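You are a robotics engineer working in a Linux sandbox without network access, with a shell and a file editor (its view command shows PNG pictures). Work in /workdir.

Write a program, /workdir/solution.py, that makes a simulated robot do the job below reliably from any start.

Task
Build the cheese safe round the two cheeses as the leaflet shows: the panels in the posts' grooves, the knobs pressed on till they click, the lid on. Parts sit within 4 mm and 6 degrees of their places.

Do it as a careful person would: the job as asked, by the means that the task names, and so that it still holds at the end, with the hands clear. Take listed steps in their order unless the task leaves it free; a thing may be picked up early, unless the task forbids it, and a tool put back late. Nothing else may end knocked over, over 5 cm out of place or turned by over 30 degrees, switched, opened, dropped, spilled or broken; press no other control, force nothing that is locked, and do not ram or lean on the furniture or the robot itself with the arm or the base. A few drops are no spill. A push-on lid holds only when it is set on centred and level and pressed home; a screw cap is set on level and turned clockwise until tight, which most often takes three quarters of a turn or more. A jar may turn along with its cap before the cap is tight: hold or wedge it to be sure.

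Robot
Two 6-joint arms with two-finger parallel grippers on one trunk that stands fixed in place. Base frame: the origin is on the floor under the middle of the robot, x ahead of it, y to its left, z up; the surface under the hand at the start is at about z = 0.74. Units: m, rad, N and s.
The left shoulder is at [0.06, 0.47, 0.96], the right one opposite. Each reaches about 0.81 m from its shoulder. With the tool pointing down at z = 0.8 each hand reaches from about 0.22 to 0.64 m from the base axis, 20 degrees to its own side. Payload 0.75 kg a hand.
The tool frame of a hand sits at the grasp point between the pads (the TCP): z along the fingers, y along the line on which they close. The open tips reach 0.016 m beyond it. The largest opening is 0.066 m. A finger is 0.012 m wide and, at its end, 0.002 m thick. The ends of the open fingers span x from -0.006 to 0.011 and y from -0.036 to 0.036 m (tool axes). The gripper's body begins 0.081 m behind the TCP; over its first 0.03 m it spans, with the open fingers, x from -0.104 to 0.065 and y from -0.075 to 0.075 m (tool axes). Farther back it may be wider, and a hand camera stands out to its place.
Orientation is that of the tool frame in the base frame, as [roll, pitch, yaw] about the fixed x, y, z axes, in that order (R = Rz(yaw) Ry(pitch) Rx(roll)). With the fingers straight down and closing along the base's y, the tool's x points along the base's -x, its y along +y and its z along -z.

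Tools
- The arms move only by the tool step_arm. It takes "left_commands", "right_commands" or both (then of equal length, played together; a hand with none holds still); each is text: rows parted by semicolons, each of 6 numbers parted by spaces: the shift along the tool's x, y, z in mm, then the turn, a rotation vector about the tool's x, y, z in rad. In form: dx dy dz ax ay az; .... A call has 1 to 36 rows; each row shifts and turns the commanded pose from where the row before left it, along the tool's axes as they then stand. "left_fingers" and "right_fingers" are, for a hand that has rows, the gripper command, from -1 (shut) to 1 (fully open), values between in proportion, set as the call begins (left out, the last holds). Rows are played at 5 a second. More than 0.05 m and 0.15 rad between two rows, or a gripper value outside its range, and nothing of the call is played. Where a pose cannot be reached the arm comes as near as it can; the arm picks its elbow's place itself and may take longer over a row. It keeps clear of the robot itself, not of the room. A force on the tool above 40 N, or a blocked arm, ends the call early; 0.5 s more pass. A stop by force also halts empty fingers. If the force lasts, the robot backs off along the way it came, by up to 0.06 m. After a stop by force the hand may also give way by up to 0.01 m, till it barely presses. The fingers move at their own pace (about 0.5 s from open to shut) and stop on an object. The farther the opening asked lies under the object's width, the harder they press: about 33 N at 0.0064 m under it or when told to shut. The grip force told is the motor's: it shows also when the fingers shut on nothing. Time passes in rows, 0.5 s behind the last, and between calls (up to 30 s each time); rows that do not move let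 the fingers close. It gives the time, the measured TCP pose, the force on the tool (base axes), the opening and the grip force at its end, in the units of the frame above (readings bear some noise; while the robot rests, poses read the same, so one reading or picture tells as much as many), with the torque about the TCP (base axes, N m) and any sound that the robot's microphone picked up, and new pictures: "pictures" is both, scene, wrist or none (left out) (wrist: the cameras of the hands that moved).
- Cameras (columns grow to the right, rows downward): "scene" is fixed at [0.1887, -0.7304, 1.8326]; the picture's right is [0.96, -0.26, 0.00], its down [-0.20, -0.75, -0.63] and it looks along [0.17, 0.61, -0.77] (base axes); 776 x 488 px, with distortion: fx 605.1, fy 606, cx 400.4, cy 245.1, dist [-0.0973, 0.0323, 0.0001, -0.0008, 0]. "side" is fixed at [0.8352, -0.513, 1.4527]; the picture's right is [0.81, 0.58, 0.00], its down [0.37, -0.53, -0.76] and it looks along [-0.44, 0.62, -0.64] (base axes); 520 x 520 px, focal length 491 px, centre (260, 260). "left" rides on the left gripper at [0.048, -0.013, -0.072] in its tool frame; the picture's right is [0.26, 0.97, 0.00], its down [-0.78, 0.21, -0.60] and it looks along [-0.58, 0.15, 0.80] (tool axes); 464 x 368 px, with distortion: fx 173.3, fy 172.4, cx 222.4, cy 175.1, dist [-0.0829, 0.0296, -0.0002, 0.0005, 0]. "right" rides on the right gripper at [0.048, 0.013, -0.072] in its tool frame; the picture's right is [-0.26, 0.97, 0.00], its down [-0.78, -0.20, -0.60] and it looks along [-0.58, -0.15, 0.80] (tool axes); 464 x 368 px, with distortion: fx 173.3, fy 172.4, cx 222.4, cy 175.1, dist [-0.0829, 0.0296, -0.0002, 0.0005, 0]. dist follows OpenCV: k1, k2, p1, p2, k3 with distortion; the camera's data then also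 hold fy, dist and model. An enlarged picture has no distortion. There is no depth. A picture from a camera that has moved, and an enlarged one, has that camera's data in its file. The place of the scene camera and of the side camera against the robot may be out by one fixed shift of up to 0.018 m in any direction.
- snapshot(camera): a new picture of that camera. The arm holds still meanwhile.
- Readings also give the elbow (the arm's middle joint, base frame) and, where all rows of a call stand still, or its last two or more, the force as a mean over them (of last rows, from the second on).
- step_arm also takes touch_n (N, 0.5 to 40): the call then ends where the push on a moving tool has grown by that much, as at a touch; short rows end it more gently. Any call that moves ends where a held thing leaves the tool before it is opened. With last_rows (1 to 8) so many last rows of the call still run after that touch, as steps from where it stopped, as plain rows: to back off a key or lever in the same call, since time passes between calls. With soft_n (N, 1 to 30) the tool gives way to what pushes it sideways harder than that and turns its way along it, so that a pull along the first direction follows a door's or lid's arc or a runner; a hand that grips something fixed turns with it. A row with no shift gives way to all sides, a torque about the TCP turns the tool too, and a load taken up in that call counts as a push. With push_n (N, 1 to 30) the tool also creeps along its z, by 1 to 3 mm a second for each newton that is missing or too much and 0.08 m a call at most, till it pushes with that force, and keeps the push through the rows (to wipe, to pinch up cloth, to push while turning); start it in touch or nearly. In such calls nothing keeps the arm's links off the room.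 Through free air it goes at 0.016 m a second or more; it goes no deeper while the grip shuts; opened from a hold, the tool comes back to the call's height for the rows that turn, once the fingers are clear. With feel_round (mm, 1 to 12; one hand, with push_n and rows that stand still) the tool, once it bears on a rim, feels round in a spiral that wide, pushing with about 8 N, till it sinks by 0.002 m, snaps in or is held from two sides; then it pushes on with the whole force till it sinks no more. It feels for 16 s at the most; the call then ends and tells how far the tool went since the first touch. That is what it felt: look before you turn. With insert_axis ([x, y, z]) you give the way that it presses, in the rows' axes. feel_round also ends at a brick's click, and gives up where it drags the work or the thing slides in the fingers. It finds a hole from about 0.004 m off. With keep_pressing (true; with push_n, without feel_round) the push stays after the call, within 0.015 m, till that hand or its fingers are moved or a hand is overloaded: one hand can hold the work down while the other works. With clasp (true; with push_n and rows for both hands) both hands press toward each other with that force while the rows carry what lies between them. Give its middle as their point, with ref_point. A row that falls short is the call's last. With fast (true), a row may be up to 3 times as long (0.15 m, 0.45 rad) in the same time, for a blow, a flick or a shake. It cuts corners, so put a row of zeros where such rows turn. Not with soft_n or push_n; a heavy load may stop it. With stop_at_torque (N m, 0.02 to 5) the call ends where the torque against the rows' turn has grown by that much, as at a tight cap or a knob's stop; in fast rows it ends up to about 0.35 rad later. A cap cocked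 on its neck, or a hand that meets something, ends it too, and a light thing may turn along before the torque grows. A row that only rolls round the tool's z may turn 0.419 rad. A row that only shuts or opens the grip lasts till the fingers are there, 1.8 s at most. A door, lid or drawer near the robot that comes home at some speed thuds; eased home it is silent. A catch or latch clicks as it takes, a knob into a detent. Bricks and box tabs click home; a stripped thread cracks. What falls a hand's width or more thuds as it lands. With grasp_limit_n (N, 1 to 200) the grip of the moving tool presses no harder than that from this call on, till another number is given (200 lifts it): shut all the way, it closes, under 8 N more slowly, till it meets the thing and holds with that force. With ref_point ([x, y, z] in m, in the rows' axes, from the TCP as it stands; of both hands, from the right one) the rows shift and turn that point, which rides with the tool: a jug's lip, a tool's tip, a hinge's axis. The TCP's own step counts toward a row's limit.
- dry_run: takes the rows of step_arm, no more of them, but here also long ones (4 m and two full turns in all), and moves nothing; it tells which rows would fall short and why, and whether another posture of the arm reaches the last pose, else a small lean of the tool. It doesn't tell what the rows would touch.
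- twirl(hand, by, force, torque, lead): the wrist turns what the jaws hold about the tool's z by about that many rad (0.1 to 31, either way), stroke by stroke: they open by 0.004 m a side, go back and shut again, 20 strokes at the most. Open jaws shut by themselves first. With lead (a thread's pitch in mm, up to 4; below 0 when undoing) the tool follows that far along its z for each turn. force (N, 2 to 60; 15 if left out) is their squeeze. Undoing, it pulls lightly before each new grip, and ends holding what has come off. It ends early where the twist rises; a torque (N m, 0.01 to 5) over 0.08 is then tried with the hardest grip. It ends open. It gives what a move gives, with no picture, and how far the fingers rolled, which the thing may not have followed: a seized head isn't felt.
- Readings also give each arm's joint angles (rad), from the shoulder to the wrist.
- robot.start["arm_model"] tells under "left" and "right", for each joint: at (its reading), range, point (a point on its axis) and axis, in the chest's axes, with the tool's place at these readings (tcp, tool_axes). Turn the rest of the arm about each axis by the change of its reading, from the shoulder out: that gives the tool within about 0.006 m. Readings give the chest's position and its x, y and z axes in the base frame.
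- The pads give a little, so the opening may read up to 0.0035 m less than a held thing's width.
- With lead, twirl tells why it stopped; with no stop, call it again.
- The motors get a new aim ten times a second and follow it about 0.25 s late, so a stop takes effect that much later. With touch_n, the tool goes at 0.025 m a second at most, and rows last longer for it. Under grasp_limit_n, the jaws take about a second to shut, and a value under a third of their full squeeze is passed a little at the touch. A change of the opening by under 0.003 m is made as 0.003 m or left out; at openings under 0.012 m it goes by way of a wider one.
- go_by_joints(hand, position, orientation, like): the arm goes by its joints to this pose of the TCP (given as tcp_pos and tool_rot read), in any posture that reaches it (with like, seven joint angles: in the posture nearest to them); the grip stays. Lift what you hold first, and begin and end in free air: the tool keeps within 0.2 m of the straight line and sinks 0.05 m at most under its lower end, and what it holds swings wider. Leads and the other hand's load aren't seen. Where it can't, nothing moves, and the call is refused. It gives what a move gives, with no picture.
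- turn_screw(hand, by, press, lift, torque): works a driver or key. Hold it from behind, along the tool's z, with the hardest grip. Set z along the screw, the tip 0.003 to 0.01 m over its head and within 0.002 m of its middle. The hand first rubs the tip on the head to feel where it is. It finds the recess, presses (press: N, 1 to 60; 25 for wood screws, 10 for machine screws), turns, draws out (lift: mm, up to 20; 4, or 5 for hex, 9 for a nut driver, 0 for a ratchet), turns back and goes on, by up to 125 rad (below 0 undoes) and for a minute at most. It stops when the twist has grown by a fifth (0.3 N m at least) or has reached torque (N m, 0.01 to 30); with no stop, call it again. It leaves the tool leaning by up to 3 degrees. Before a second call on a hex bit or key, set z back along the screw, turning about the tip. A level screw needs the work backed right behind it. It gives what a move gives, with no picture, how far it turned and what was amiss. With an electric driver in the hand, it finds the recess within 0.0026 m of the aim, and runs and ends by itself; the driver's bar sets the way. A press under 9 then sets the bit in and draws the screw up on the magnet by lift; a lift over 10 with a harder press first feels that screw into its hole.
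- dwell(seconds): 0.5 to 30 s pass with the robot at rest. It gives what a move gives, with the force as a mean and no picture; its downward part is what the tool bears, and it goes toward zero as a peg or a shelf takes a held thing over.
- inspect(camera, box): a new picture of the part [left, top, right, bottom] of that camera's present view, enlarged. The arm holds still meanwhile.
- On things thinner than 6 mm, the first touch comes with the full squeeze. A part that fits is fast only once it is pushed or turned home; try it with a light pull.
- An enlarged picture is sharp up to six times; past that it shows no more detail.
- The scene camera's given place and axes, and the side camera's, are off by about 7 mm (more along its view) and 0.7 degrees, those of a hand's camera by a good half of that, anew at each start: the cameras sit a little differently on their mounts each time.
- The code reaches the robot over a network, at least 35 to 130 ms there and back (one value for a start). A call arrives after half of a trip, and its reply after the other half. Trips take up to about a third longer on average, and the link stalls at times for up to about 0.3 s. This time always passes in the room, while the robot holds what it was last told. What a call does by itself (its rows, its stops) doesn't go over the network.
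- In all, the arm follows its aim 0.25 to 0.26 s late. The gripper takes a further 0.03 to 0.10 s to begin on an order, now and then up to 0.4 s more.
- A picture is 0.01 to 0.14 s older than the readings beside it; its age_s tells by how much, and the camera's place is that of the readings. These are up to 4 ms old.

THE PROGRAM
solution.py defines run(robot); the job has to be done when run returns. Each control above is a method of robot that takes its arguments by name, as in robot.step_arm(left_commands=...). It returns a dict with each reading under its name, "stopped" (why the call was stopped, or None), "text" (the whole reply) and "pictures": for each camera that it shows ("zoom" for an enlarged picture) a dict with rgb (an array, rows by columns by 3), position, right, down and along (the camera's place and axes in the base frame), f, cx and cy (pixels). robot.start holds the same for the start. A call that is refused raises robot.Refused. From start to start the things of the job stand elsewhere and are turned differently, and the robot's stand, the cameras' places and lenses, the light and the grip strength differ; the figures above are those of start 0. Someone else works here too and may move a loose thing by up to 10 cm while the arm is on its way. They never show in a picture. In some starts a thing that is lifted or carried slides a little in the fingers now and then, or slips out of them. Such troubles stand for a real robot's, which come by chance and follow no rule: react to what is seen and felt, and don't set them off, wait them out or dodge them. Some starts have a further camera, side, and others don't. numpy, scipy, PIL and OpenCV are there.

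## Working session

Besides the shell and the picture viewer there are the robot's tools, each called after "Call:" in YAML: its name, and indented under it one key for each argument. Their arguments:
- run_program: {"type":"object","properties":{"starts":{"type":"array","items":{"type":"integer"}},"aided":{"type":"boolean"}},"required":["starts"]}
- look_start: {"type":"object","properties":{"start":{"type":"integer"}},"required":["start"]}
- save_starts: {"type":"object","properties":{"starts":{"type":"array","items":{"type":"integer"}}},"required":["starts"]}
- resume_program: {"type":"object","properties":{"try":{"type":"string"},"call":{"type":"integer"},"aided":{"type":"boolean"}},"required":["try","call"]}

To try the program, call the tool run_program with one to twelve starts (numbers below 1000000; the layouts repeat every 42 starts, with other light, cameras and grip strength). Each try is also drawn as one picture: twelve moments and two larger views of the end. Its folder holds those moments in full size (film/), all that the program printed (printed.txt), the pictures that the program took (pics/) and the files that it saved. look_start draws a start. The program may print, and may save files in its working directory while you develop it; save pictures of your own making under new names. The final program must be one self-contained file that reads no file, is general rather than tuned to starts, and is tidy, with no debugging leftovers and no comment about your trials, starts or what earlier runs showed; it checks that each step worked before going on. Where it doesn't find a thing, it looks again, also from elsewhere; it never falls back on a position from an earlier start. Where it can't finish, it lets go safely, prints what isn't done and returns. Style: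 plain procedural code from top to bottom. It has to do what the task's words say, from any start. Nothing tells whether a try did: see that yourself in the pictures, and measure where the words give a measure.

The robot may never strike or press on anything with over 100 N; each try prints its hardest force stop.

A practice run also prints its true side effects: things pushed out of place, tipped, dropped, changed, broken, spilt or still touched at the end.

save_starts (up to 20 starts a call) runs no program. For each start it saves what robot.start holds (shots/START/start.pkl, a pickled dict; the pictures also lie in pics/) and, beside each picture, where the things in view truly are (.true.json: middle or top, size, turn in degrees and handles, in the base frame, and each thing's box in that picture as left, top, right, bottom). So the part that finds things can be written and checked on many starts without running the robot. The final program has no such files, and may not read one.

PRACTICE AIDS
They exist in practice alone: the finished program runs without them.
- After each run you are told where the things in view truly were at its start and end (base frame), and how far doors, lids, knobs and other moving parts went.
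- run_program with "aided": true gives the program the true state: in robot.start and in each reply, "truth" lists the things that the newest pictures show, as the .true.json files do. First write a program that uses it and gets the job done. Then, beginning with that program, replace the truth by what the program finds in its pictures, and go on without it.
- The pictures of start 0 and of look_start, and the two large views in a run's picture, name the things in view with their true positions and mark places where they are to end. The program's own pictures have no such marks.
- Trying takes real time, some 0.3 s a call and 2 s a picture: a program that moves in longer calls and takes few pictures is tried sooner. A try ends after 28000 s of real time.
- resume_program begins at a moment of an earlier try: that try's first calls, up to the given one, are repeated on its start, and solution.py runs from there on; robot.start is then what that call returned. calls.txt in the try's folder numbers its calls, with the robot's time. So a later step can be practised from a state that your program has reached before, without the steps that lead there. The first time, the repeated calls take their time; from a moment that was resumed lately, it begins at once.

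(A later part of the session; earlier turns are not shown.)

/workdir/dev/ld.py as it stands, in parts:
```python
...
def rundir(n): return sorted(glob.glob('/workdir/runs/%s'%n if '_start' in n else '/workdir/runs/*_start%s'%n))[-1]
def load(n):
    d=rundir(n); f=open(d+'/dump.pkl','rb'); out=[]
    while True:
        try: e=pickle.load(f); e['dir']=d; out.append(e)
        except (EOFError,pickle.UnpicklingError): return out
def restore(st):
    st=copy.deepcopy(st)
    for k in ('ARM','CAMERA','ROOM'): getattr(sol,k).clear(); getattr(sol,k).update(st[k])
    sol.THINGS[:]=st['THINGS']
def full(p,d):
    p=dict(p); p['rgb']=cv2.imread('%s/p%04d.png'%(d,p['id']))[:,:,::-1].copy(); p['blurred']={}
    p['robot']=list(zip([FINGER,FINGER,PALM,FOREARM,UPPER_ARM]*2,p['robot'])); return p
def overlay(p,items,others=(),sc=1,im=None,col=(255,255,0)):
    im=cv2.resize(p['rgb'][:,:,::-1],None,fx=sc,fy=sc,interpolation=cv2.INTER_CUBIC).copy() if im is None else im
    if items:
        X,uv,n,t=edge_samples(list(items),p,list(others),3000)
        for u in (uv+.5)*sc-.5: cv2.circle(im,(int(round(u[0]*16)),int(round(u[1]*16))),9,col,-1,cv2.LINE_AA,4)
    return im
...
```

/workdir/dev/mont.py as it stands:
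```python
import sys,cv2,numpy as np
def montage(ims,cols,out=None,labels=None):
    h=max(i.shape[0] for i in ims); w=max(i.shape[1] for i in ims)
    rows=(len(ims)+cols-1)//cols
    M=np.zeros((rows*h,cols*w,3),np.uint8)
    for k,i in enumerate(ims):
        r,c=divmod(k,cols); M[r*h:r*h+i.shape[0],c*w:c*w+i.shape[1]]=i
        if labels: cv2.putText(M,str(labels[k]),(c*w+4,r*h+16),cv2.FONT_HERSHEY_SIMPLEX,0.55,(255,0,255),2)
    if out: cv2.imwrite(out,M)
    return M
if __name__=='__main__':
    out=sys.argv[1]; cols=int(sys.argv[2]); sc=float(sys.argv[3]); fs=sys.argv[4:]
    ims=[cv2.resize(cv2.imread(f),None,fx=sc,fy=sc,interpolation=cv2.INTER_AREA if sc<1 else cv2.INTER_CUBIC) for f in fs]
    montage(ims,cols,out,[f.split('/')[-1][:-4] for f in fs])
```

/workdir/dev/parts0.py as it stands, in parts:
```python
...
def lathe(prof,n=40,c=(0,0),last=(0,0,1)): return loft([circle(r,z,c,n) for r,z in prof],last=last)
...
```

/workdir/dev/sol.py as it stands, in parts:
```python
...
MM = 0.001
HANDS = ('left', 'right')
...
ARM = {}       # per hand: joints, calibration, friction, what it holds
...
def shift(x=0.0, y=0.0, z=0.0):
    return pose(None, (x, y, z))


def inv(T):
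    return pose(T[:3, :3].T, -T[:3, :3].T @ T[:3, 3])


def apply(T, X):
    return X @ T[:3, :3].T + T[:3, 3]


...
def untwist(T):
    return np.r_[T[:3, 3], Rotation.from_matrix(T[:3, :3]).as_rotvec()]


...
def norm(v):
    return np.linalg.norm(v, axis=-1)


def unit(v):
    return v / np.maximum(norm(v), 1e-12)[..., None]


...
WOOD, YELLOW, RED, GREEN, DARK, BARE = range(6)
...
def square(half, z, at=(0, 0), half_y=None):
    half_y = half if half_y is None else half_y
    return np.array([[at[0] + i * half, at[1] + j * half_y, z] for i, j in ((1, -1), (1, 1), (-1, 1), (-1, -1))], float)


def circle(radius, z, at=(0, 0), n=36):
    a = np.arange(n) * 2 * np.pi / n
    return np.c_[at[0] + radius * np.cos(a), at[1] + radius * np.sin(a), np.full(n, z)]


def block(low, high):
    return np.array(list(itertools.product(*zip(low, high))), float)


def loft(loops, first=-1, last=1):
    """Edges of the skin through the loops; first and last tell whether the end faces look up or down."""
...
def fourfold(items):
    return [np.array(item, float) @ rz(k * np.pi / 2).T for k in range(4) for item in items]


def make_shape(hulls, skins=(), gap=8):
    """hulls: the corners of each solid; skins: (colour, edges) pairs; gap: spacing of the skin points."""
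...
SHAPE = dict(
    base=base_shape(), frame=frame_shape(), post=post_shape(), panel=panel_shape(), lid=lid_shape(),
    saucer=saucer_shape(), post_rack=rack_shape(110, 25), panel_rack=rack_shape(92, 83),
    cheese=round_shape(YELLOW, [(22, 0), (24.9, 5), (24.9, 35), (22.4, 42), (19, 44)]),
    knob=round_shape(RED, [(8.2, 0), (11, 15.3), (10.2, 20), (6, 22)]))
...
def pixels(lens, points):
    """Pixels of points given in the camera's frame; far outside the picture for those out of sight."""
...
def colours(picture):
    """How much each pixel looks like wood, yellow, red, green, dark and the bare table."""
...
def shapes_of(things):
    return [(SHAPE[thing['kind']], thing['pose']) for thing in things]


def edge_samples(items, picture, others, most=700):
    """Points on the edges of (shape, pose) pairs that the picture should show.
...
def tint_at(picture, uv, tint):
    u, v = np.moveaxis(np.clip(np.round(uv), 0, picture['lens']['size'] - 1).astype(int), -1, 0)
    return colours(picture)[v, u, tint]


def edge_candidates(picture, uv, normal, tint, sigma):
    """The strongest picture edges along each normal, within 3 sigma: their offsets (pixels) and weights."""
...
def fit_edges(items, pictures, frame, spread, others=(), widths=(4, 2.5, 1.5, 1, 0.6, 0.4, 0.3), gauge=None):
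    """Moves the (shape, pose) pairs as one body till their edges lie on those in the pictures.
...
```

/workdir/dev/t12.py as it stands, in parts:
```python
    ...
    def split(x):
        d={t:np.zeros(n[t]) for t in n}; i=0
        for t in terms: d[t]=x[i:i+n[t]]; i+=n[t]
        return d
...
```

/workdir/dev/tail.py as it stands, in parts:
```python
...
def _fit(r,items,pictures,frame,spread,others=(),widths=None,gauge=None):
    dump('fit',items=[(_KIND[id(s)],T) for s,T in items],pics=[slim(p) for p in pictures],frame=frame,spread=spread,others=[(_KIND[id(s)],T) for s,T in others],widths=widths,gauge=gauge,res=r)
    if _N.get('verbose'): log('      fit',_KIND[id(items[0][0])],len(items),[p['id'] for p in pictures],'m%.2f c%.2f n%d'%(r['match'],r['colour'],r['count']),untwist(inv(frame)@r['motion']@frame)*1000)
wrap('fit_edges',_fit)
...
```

```bash
cd /workdir/dev; cat > sf.py <<'E'
# usage: sf.py RUN call[:k] ... -> overlay of fits that ended at these calls
from ld import *
D=load(sys.argv[1]); ims=[]; opt=[a for a in sys.argv[2:] if a[0]=='-']
for a in sys.argv[2:]:
    if a[0]=='-': continue
    if a[0]=='p':
        e=[e for e in D if e['tag']=='pic' and e['pic']['id']==int(a[1:])][0]; p=full(e['pic'],e['dir']); im=overlay(p,[] if '-r' in opt else shapes_of(e['things']),sc=464/p['rgb'].shape[1]*(1.4 if '-b' in opt else 1)); cv2.putText(im,a,(3,14),0,.5,(255,0,255)); ims.append(im); continue
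    c,*k=a.split(':'); F=[e for e in D if e['tag']=='fit' and e['call']==int(c)]; e=F[int(k[0]) if k else 0]
    for p in e['pics']:
        p=full(p,e['dir']); it=[(SHAPE[k],e['res']['motion']@T) for k,T in e['items']]; ot=[(SHAPE[k],T) for k,T in e['others']]
        im=overlay(p,[] if '-r' in opt else it,ot,sc=464/p['rgb'].shape[1]*(1.4 if '-b' in opt else 1)); cv2.putText(im,str(p['id']),(3,14),0,.5,(255,0,255)); ims.append(im)
montage(ims,min(len(ims),3 if '-b' in opt else 4),'m1.png')
E
python sf.py 011_start5 150 143 p131; grep -n "find" ../runs/011_start31/log.txt | head -14; grep -v find ../runs/011_start31/log.txt | cut -c1-200| head -42 | tail -36
```

```text
7: 123  239 find frame 0.72 [514.9 368.1 740.6] 4.2
8: 123  239 find lid 0.57 [ 527.5 -123.7  738.5] 0.5
9: 123  239 find panel_rack 0.32 [ 344.  -158.7  739.8] 87.1
10: 123  239 find post_rack 0.20 [322.7 342.  740.2] 91.6
11: 123  239 find saucer 0.40 [571.1 585.6 739.7] -0.0
12: 123  239 find saucer 0.37 [330.8 605.  740. ] -0.0
13: 123  239 find cheese 0.50 [ 522.1 -276.9  740.1] 0.0
14: 123  239 find cheese 0.26 [ 301.2 -328.2  740. ] -0.0
15: 123  239 find knob 0.71 [269.7  74.2 739.8] -0.0
16: 123  239 find knob 0.68 [271.7 188.1 739.9] 0.0
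17: 123  239 find knob 0.66 [566.3 100.5 740. ] -0.0
18: 123  239 find knob 0.65 [290.3 121.1 739.8] 0.0
39: 150  284 find base 0.14 [422.9  86.  739.8] -91.0
51: 155  290 find saucer 0.00 [391.3  33.1 815. ] -92.9
 123  239 ===== saucer cpu 23 wall 160
 123  239   approach left saucer [571.1 585.6 739.7] tilt 14
 126  258       fit saucer 1 [126] m0.67 c0.97 n665 [-0.7 -0.6  1.   1.3 -3.5 -0. ]
 130  263     settle [-0.2  1.  -0.5  1.5  5.4 -1.2]
 132  264       fit saucer 1 [132] m0.66 c0.94 n616 [ 0.2 -0.6 -0.2  1.7 -2.1 -0. ]
 134  266     lower 0.0 [ 1.1 -0.4 -1.3  1.4  4.  -1.1] F [2.5 1.7 3.4]
 136  268     settle [-0.3  0.5  0.3 -4.3 -3.8  1.6]
 138  270   closed 3.5 33.0
 142  273       fit saucer 1 [141, 142] m0.77 c0.97 n920 [  0.4   0.8   0.1 -37.5   6.4 -13.5]
 142  273     grip moved 3.0 w 3.4
 142  273   set_into left
 148  284       fit base 1 [146, 147, 148] m0.49 c0.54 n1444 [-3.3  0.6 -0.7 -0.4 -2.3 -3.8]
 150  284       fit base 1 [150, 149] m0.64 c0.57 n1071 [  0.7 -14.9  -0.2   0.    4.7  34. ]
 150  284       fit base 1 [150, 149] m0.24 c0.31 n1272 [  2.   -7.4   0.4   0.4  -0.6 -33.2]
 150  284       fit base 1 [150, 149] m0.68 c0.50 n1075 [ 3.5  2.3  0.5 -0.9  3.8  2.4]
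 150  284       fit base 1 [150, 149] m0.22 c0.25 n1063 [ 2.8  0.4  0.1 -0.5 -0.2 13.1]
 150  284       fit base 1 [149, 150] m0.26 c0.31 n1019 [  1.    3.6  -0.1   0.2  -0.5 -30.5]
 150  284       fit base 1 [149, 150] m0.31 c0.35 n1052 [ 2.   3.1  0.3 -2.3  1.1 16.3]
 150  284       fit base 1 [150, 149] m0.48 c0.47 n1141 [   8.2    9.3   -0.3   -2.6   -1.3 -102.8]
 150  284       fit base 1 [150, 149] m0.21 c0.32 n1115 [  2.2  -3.2  -0.3   0.5   0.7 -45.2]
 150  284 MOVED the base has moved
 150  284   approach left saucer [452.3  52.3 782.9] tilt 14
 153  290       fit saucer 1 [153] m0.21 c0.23 n602 [ -0.6  -1.1  -0.   -0.2  -0.3 -90.9]
 155  290       fit saucer 1 [154, 155] m0.29 c0.15 n123 [  4.   -2.2   0.   -0.2   0.2 -75.1]
 155  290       fit saucer 1 [154, 155] m0.38 c0.14 n113 [  3.2   1.9   0.1   0.    0.3 -58.8]
 155  290       fit saucer 1 [154, 155] m0.34 c0.17 n140 [  2.8   3.2   0.1  -0.    0.2 -32.9]
 155  290       fit saucer 1 [154, 155] m0.27 c0.32 n166 [ -0.7  -0.8  -0.1   0.1   0.1 -27.8]
 155  290       fit saucer 1 [154, 155] m0.37 c0.13 n150 [  4.3   2.9   0.1  -0.1   0.1 -22.1]
 155  290       fit saucer 1 [155, 154] m0.62 c0.53 n283 [ -5.3  -8.6  -0.4  -0.7  -0.  110. ]
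 155  290       fit saucer 1 [154, 155] m0.37 c0.21 n153 [-1.3  5.8  0.1 -0.2  0.  -1.1]
 155  290       fit saucer 1 [154, 155] m0.42 c0.39 n311 [-0.1  2.5  0.6 -0.3  0.3  8.1]
 155  290 Traceback (most recent call last):
  File "solution.py", line 1766, in run
    try: f(robot)
         ~^^^^^^^
  File "solution.py", line 1784, in run
```

View /workdir/dev/m1.png

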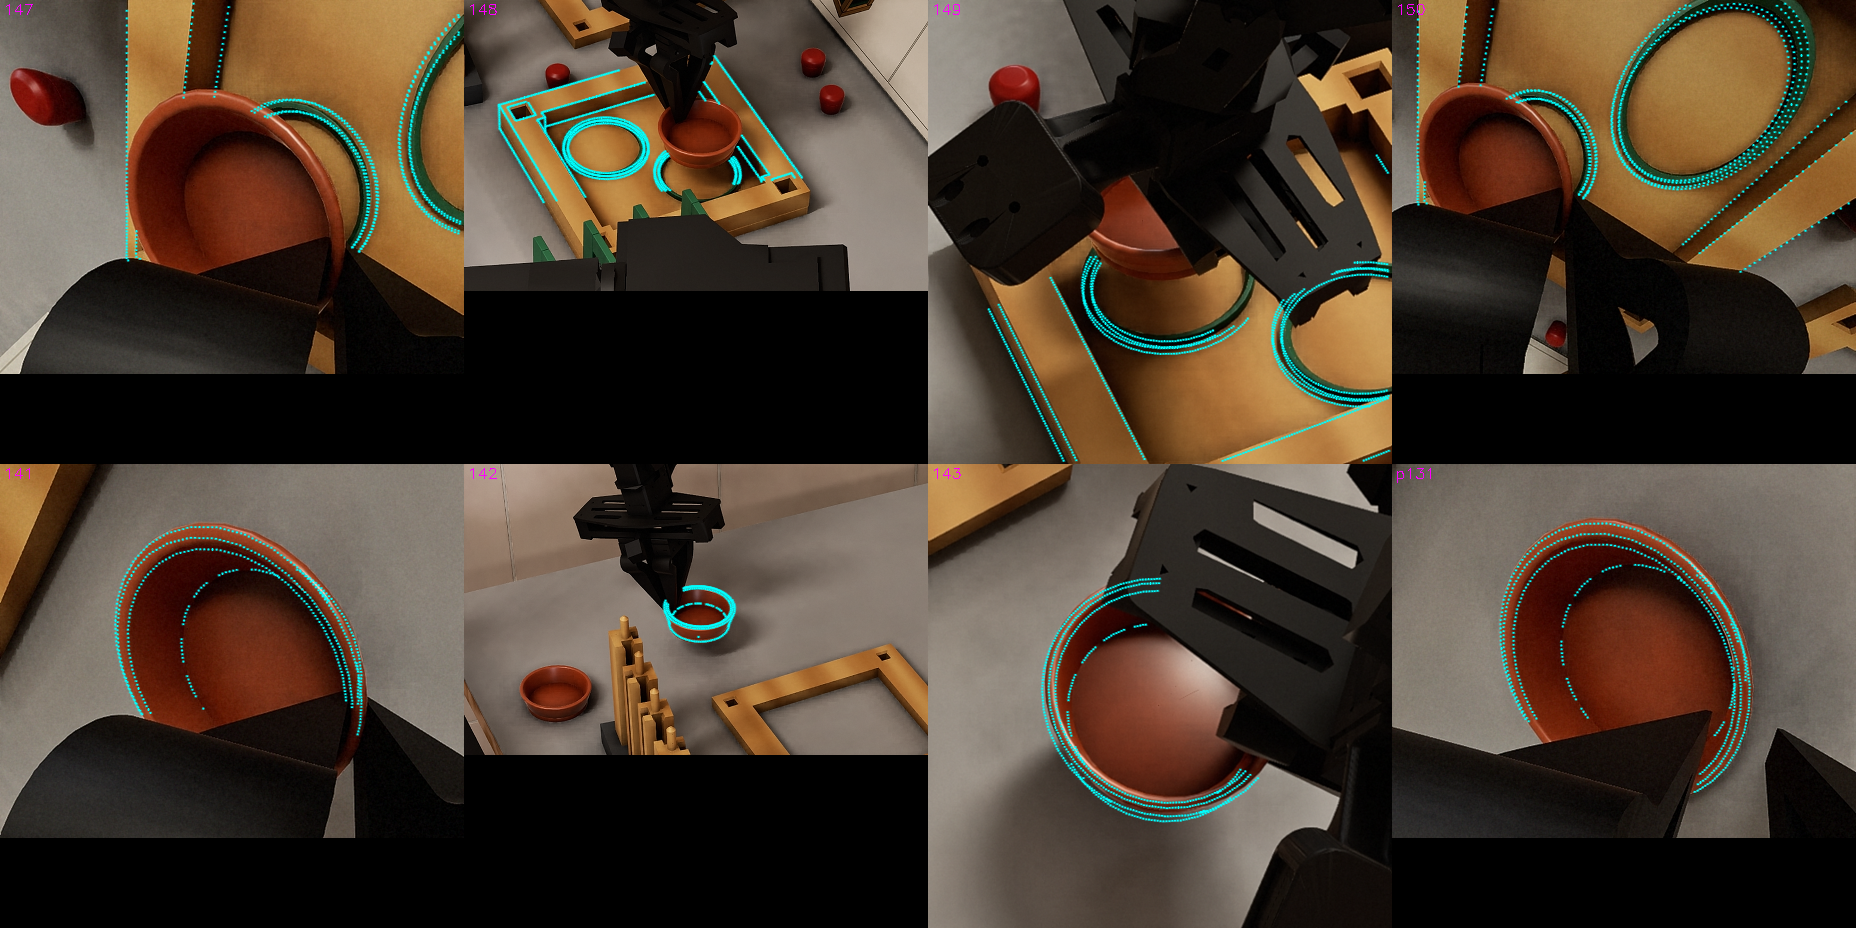

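```bash
cd /workdir/dev; cat > t22.py <<'E'
from ld import *
ims=[]
for run,c in (('011_start5',150),('011_start31',148)):
    D=load(run); restore(pickle.load(open(rundir(run)+'/ck123.pkl','rb')))
    print({h:ARM[h]['cal']*1000 for h in HANDS})
    e=[e for e in D if e['tag']=='fit' and e['call']==c][0]
    it=[(SHAPE[k],T) for k,T in e['items']]; ot=[(SHAPE[k],T) for k,T in e['others']]
    for p in e['pics']:
        p=full(p,e['dir']); r=fit_edges(it,[p],e['frame'],[.005]*3+[.03]*3,ot,(3,2,1.3,.8,.5,.4,.3))
        mv=[(s,r['motion']@T) for s,T in it]; X,uv,n,t=edge_samples(mv,p,ot); own=tint_at(p,uv+2*n,t)
        print(p['id'],p['name'],'m%.2f c%.2f'%(r['match'],r['colour']),untwist(inv(e['frame'])@r['motion']@e['frame'])*1000,[(int((t==k).sum()),round(float(own[t==k].mean()),2)) for k in set(t)],p['lens']['f'],p['lens']['centre'])
        if p['name']=='left' and len(ims)<6: ims+=[overlay(p,mv,ot,1.3),cv2.resize((colours(p)[...,[DARK,GREEN,WOOD]]*255).astype(np.uint8),None,fx=1.3,fy=1.3)]
montage(ims,3,'m1.png')
E
python t22.py
```

```text
{'left': array([  0.02,  -1.29,  -1.47,  72.73, -48.43,  20.84,   0.5 ,   1.75,   3.77,  -3.97,  -1.73,  -1.61,   0.01,  -0.01,   1.17,  -0.76,   1.65,  -0.  ,  -0.  ,   0.13,  -0.18,  -2.03,   1.28,  -0.17]), 'right': array([-39.03,  -5.15,   5.44,  64.21, -21.57, -14.74,  -0.01,  -1.93, -14.08,   0.32,   3.16,   2.09, -14.4 ,  -8.21,   0.19,   1.46,  -1.22,  -1.13,   0.  ,   0.08,  -0.18,   0.53,  -2.14,   0.  ])}
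147 left m0.47 c0.49 [ -0.23   5.32   7.92  53.69 -31.08  31.75] [(96, 0.79), (471, 0.45)] [288.1 288.1] [325.1 308.5]
148 scene m0.68 c0.70 [-0.18 -0.29  0.32  1.59  0.1   1.18] [(307, 0.95), (330, 0.47)] [3627.4 3627.4] [194.3 391.6]
149 side m0.58 c0.51 [  0.18  -0.43   3.6  -37.47  11.74   6.55] [(214, 1.0), (425, 0.28)] [2952.4 2952.4] [627.6 478.2]
150 left m0.62 c0.73 [ -2.1    2.69  -1.87 -33.45 -12.16   1.68] [(83, 0.89), (293, 0.67)] [204.9 204.9] [166.8 238.8]
{'left': array([ -0.01,  -1.29,   5.9 , -18.67,  15.48, -26.8 ,   1.66,  -1.58,   2.71,  -7.75,  -2.8 ,  -1.97,   0.  ,   0.  ,   1.24,   2.64,  -0.89,   0.  ,   0.  ,   0.14,   0.09,   1.27,   1.1 ,  -0.08]), 'right': array([-14.33,  -4.2 ,   5.84,  68.07,  -5.08, -48.27,   1.35,   1.94,   3.12,  -2.86,   2.94,   1.36,   1.36,  -1.41,  -1.95,   4.4 ,  -1.23,  -0.54,   0.  ,   0.07,  -0.12,   1.3 ,  -0.76,  -0.43])}
146 left m0.40 c0.35 [ -1.29   4.09   4.17  21.26 -34.13  47.96] [(59, 0.75), (453, 0.37)] [304.8 304.8] [322.4 293.8]
147 scene m0.63 c0.69 [-0.77 -0.62  0.59  0.8  -1.78  1.  ] [(236, 0.99), (290, 0.45)] [3361.7 3361.7] [ 80.2 357.3]
148 left m0.47 c0.67 [-2.25 -2.91  5.98 12.3  79.04 30.06] [(133, 0.91), (274, 0.55)] [270.3 270.3] [191.9 161.8]
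```

View /workdir/dev/m1.png

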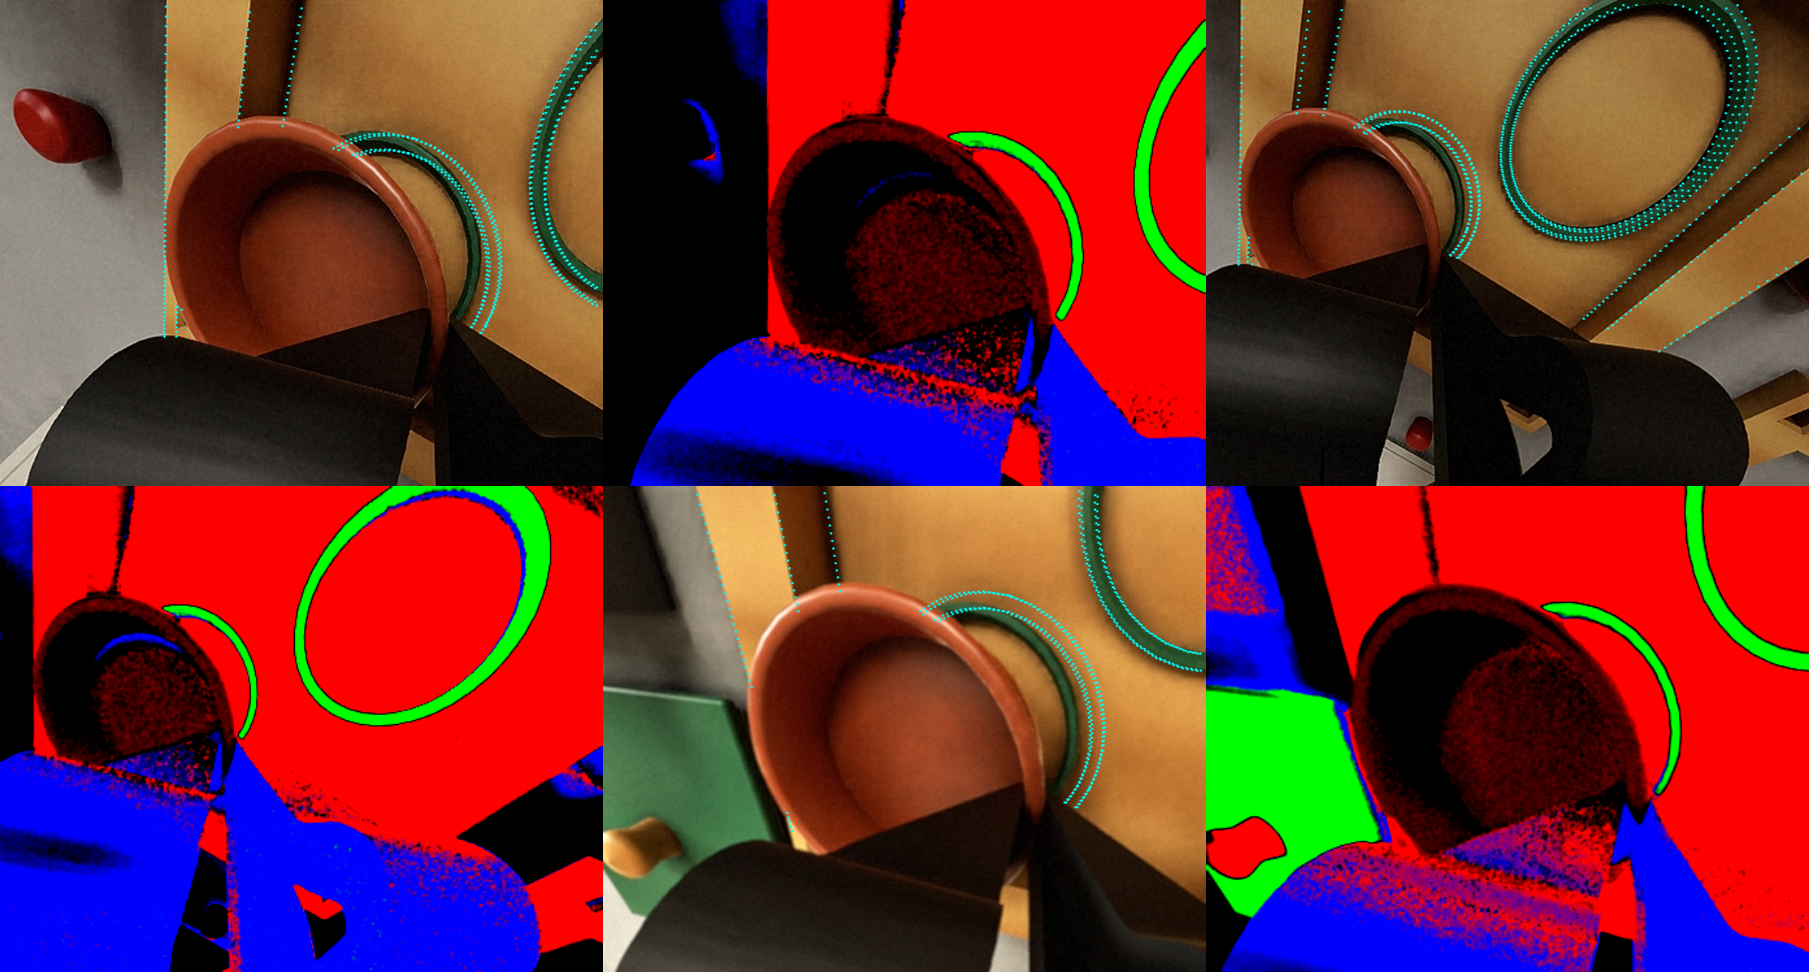

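```bash
cd /workdir/dev; cat > t23.py <<'E'
from ld import *
B=SHAPE['base']; wood=dict(B,edges=B['edges'][B['tint']==WOOD],tint=B['tint'][B['tint']==WOOD])
def ring(ri,ro,h): 
    s=make_shape([block((0,0,-20),(1,1,-19))],[(GREEN,lathe([(ro,10),(ro,10+h),(ri,10+h),(ri,10)],(0,0),1))]); return s
ims=[]
for run in ('011_start5','011_start31','010_start1','010_start3','010_start8'):
    D=load(run); S=[e for e in D if e['tag']=='views']
    restore(S[0]['state'] if S else pickle.load(open(rundir(run)+'/ck123.pkl','rb')))
    F=[e for e in D if e['tag']=='fit' and e['call']<110 and e['widths']==(2.5, 1.5, 1, 0.6, 0.4, 0.3, 0.3) and e['res']['match']>.5]; out=[]
    for e in F[:9]:
        p=full(e['pics'][0],e['dir']); T=e['res']['motion']@e['items'][0][1]
        r=fit_edges([(wood,T)],[p],T,[.01]*3+[.05]*3,(),(1,.6,.4,.3)); T=r['motion']@T; o=[]; it=[(wood,T)]
        for a in (29.5,-29.5):
            R=T@shift(a*MM,a*MM); rr=fit_edges([(ring(33,36.6,3.6),R)],[p],R,[.005,.005,1e-5,1e-5,1e-5,1e-5],[(B,T)],(4,2.5,1.5,1,.6,.4,.3))
            o+=list((inv(T)@rr['motion']@R)[:2,3]*1000)+[rr['match'],rr['colour']]; it.append((ring(33,36.6,3.6),rr['motion']@R))
        out.append(o+[r['match']])
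    print(run,np.median(out,0),np.std(out,0)); ims.append(overlay(p,it,[],1.3))
montage(ims[:3],3,'m1.png')
E
python t23.py; grep -n "ring" parts0.py | head
```

```text
011_start5 [ 29.33  30.77   0.62   0.65 -32.65 -30.72   0.66   0.62   0.87] [1.05 0.92 0.04 0.05 1.24 0.94 0.21 0.2  0.02]
011_start31 [ 30.32  30.91   0.57   0.45 -31.8  -32.48   0.56   0.48   0.79] [1.25 1.18 0.04 0.06 1.09 1.12 0.02 0.09 0.03]Traceback (most recent call last):
  File "/workdir/dev/t23.py", line 9, in <module>
    F=[e for e in D if e['tag']=='fit' and e['call']<110 and e['widths']==(2.5, 1.5, 1, 0.6, 0.4, 0.3, 0.3) and e['res']['match']>.5]; out=[]
                                                             ~^^^^^^^^^^
KeyError: 'widths'
```

```bash
cd /workdir/dev; cat > t23.py <<'E'
from ld import *
B=SHAPE['base']; wood=dict(B,edges=B['edges'][B['tint']==WOOD],tint=B['tint'][B['tint']==WOOD])
ims=[]; pts=[]
for run in ('011_start5','011_start31'):
    D=load(run); restore(pickle.load(open(rundir(run)+'/ck123.pkl','rb')))
    F=[e for e in D if e['tag']=='fit' and e['call']<110 and e['widths']==(2.5, 1.5, 1, 0.6, 0.4, 0.3, 0.3) and e['res']['match']>.5]
    F.sort(key=lambda e:-unit(e['pics'][0]['pose'][:3,3]-e['frame'][:3,3])[2])
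    for e in F[:2]:
        p=full(e['pics'][0],e['dir']); T=e['res']['motion']@e['items'][0][1]
        r=fit_edges([(wood,T)],[p],T,[.01]*3+[.05]*3,(),(1,.6,.4,.3)); T=r['motion']@T
        x,y=np.meshgrid(np.arange(-90,90,.25),np.arange(-90,90,.25))
        uv=pixels(p['lens'],apply(inv(p['pose'])@T,np.c_[x.ravel(),y.ravel(),np.full(x.size,13.6)]*MM)).reshape(*x.shape,2).astype(np.float32)
        im=cv2.remap(p['rgb'][:,:,::-1].copy(),uv[...,0],uv[...,1],cv2.INTER_CUBIC)
        for a in (29.5,-29.5):
            for rr in (33,36.6): cv2.circle(im,(int((a+90)*4),)*2,int(rr*4),(255,255,0),1)
        print(apply(inv(T),p['pose'][:3,3])*1000); ims.append(im)
montage(ims,2,'m1.png')
E
python t23.py
```

```text
[ 20.58 -42.59 328.47]
[171.04  61.9  421.67]
[139.13  58.15 411.82]
[-105.24  134.53  373.8 ]
```

View /workdir/dev/m1.png

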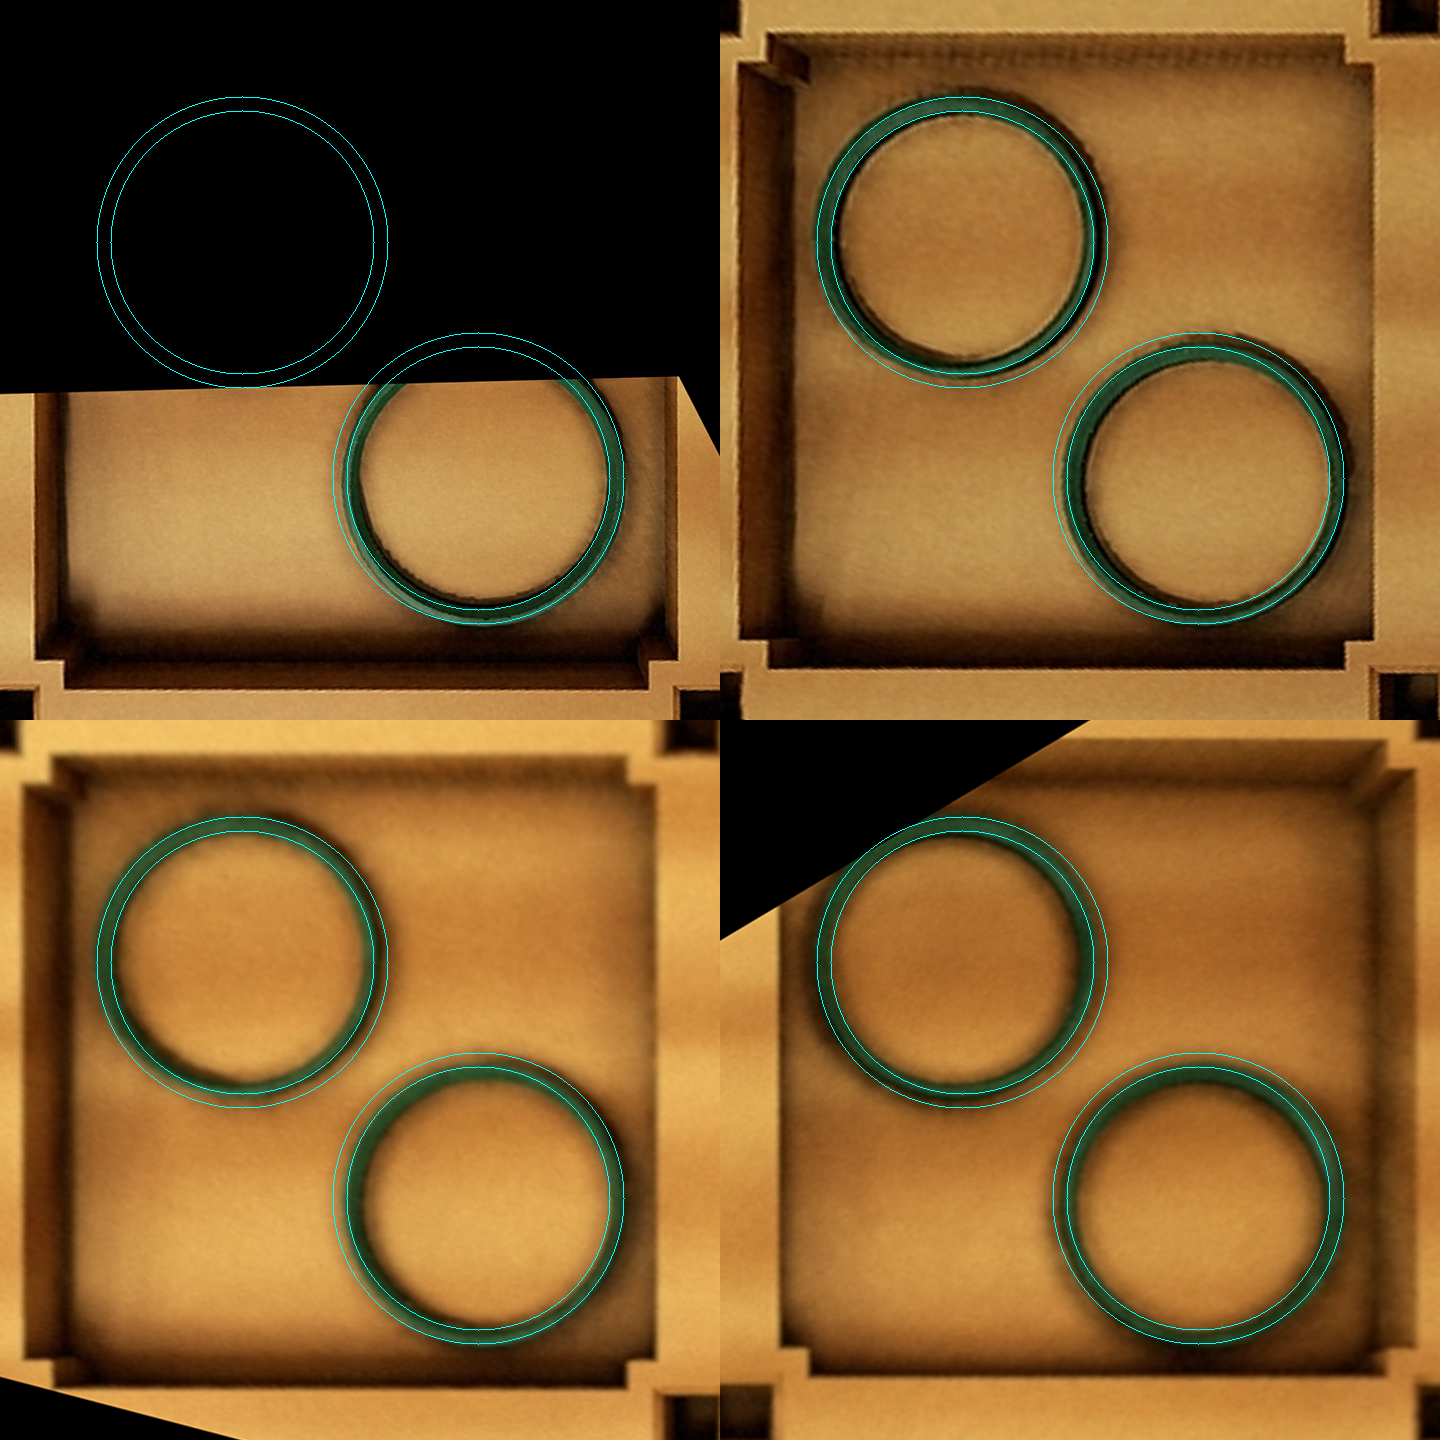

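```bash
cd /workdir/dev; cat > fd.py <<'E'
from ld import *
def fit_dims(build,par,obs,widths=(1.5,1,.7,.5,.4,.3,.3),spread=[.003]*3+[.03]*3,psd=2.0):
    """obs: list of [pictures, T, others]; par: dict name->mm"""
    names=list(par); x=np.array([par[n] for n in names],float); x0=x.copy(); n=len(x)
    for w in widths:
        S=build(**dict(zip(names,x))); dE=[(build(**dict(zip(names,x+.05*np.eye(n)[i])))['edges'][:,:2]-S['edges'][:,:2])/.05 for i in range(n)]
        H=np.eye(n)/psd**2; g=-(x-x0)/psd**2; ms=[]
        for o in obs:
            pics,T,ot=o; r=fit_edges([(S,T)],pics,T,spread,ot,(w*1.5,w),pics[0]['name']); T=o[1]=r['motion']@T; ms.append((r['match'],r['colour']))
            Js=[];Fs=[];Ws=[]; m=n+6+2*len(pics)
            for ip,p in enumerate(pics):
                X,uv,nr,t=edge_samples([(S,T)],p,ot,1500)
                if len(X)<12: continue
                L=apply(inv(T),X); A,B=S['edges'][:,0],S['edges'][:,1]; d=B-A; f=np.clip(((L[:,None]-A)*d).sum(2)/np.maximum((d*d).sum(1),1e-12),0,1)
                k=norm(A+f[...,None]*d-L[:,None]).argmin(1); f=f[np.arange(len(k)),k][:,None]
                seen=apply(inv(p['pose']),X); sc=p['lens']['f'][0]/seen[:,2:]; sig=max(.8,w*MM*np.median(sc)); fo,we=edge_candidates(p,uv,nr,t,sig)
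                push=(np.c_[nr,-(nr*seen[:,:2]).sum(1)/seen[:,2]]*sc)@p['pose'][:3,:3].T@T[:3,:3]; J=np.zeros((len(X),m))
                for i in range(n): J[:,i]=(push*(dE[i][k,0]*(1-f)+dE[i][k,1]*f)).sum(1)
                J[:,n:n+6]=np.c_[push,np.cross(L,push)]; J[:,n+6+2*ip:n+8+2*ip]=nr*sc
                Js.append(J/sig);Fs.append(fo/sig);Ws.append(we)
            if not Js: continue
            J,F,W=map(np.concatenate,(Js,Fs,Ws)); W=W*np.exp(-.5*F**2); W/=W.sum(1,keepdims=True)+.08
            I=J.T@(J*W.sum(1)[:,None])/6; b=J.T@(W*F).sum(1)/6; I[n:,n:]+=np.diag(1/np.r_[spread,[.001]*(2*len(pics))]**2)
            K=I[:n,n:]@np.linalg.inv(I[n:,n:]); H+=I[:n,:n]-K@I[n:,:n]; g+=b[:n]-K@b[n:]
        x=x+np.linalg.solve(H,g)*1.3
    print({k:round(float(v),2) for k,v in zip(names,x)},np.sqrt(np.diag(np.linalg.inv(H))),'match/colour',np.median(ms,0)); return build(**dict(zip(names,x)))
def observations(runs,test):
    out=[]
    for run in runs:
        D=load(run); ck=sorted(glob.glob(rundir(run)+'/ck*.pkl')); st=pickle.load(open(ck[0],'rb')); restore(st)
        for e in D:
            if e['tag']=='fit' and test(e):
                pics=[full(p,e['dir']) for p in e['pics']]
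                for p in pics: colours(p)
                out.append([pics,e['res']['motion']@e['items'][0][1],[(SHAPE[k],T) for k,T in e['others']]+[(SHAPE[k],e['res']['motion']@T) for k,T in e['items'][1:]]])
    return out
E
cat > t24.py <<'E'
from fd import *
def build(a,ri,ro,rh,fl,wall,blk,top,mouth,half):
    W = lambda z: np.concatenate(fourfold([[(wall, -blk, z), (wall, blk, z), (blk, blk, z)]]))
    wood = [loft([square(half, 0), square(half, top)]), loft([W(top), W(fl)], 1)]
    wood += fourfold([loft([square(mouth, top, (85, 85)), square(7.4, top-2, (85, 85))], 1)[:4]])
    rings = [lathe([(ro, fl), (ro, rh), (ri, rh), (ri, fl)], (b, b), 1) for b in (a, -a)]
    hulls = [block((-half, -half, 0), (half, half, fl))]+fourfold([block((wall, -70, 0), (half, 70, top)), block((blk, blk, 0), (half, half, top))])
    return make_shape(hulls, [(WOOD, e) for e in wood] + [(GREEN, e) for e in rings], 200)
obs=observations(['011_start5','011_start31'],lambda e:e['items'][0][0]=='base' and (e['call']<110 and e['widths']==(2.5, 1.5, 1, 0.6, 0.4, 0.3, 0.3) and e['res']['match']>.5 or e['gauge']=='left'))
print(len(obs)); obs=obs[::2]+obs[-1:]
S=fit_dims(build,dict(a=31,ri=31.3,ro=34.8,rh=13.6,fl=10,wall=76.5,blk=69.5,top=28,mouth=9.4,half=100),obs)
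montage([overlay(p,[(S,o[1])],o[2],460/p['rgb'].shape[1]*1.35) for o in (obs[0],obs[-1]) for p in o[0]][:4],3,'m1.png')
def sau(r0,z1,r1,z2,r2,z3,r3,z4,r4,z5,r5):
    s=make_shape([block((0,0,-20),(1,1,-19))],[(RED,lathe([(r0,0),(r1,z1),(r2,z2),(r3,z3),(r4,z4),(r5,z5)]))]); s['planes']=SHAPE['saucer']['planes']; s['balls']=SHAPE['saucer']['balls']; return s
obs=observations(['011_start5','011_start31'],lambda e:e['items'][0][0]=='saucer' and e['gauge']=='left' and e['res']['colour']>.8)
S=fit_dims(sau,dict(r0=30.2,z1=3,r1=30.2,z2=19.7,r2=35.4,z3=21,r3=33.5,z4=19.7,r4=31.6,z5=4,r5=27.7),obs)
E
python t24.py; python sf.py 011_start5 p142 p148 p143 -r -b; python - <<'E'
import cv2,numpy as np
a=cv2.imread('/workdir/runs/011_start5/p0142.png')[200:350,310:480]; b=cv2.imread('/workdir/runs/011_start5/p0148.png')[150:340,280:495];c=cv2.imread('/workdir/runs/011_start5/p0142.png')[320:470,70:240]
cv2.imwrite('/workdir/dev/m2.png',np.hstack([cv2.resize(x,(600,530),interpolation=cv2.INTER_CUBIC) for x in (a,b,c)]))
E
```

```text
44
{'a': 31.04, 'ri': 31.47, 'ro': 35.81, 'rh': 11.18, 'fl': 10.89, 'wall': 76.6, 'blk': 69.7, 'top': 26.81, 'mouth': 8.89, 'half': 100.13} [0.02 0.02 0.02 0.11 0.1  0.04 0.06 0.1  0.04 0.04] match/colour [0.86 0.95]
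{'r0': 29.26, 'z1': 3.32, 'r1': 29.38, 'z2': 18.71, 'r2': 34.75, 'z3': 20.95, 'r3': 31.99, 'z4': 18.56, 'r4': 31.17, 'z5': 5.34, 'r5': 27.25} [0.17 1.9  1.05 0.24 0.08 0.23 0.07 1.59 0.51 0.26 0.07] match/colour [0.82 0.99]
```

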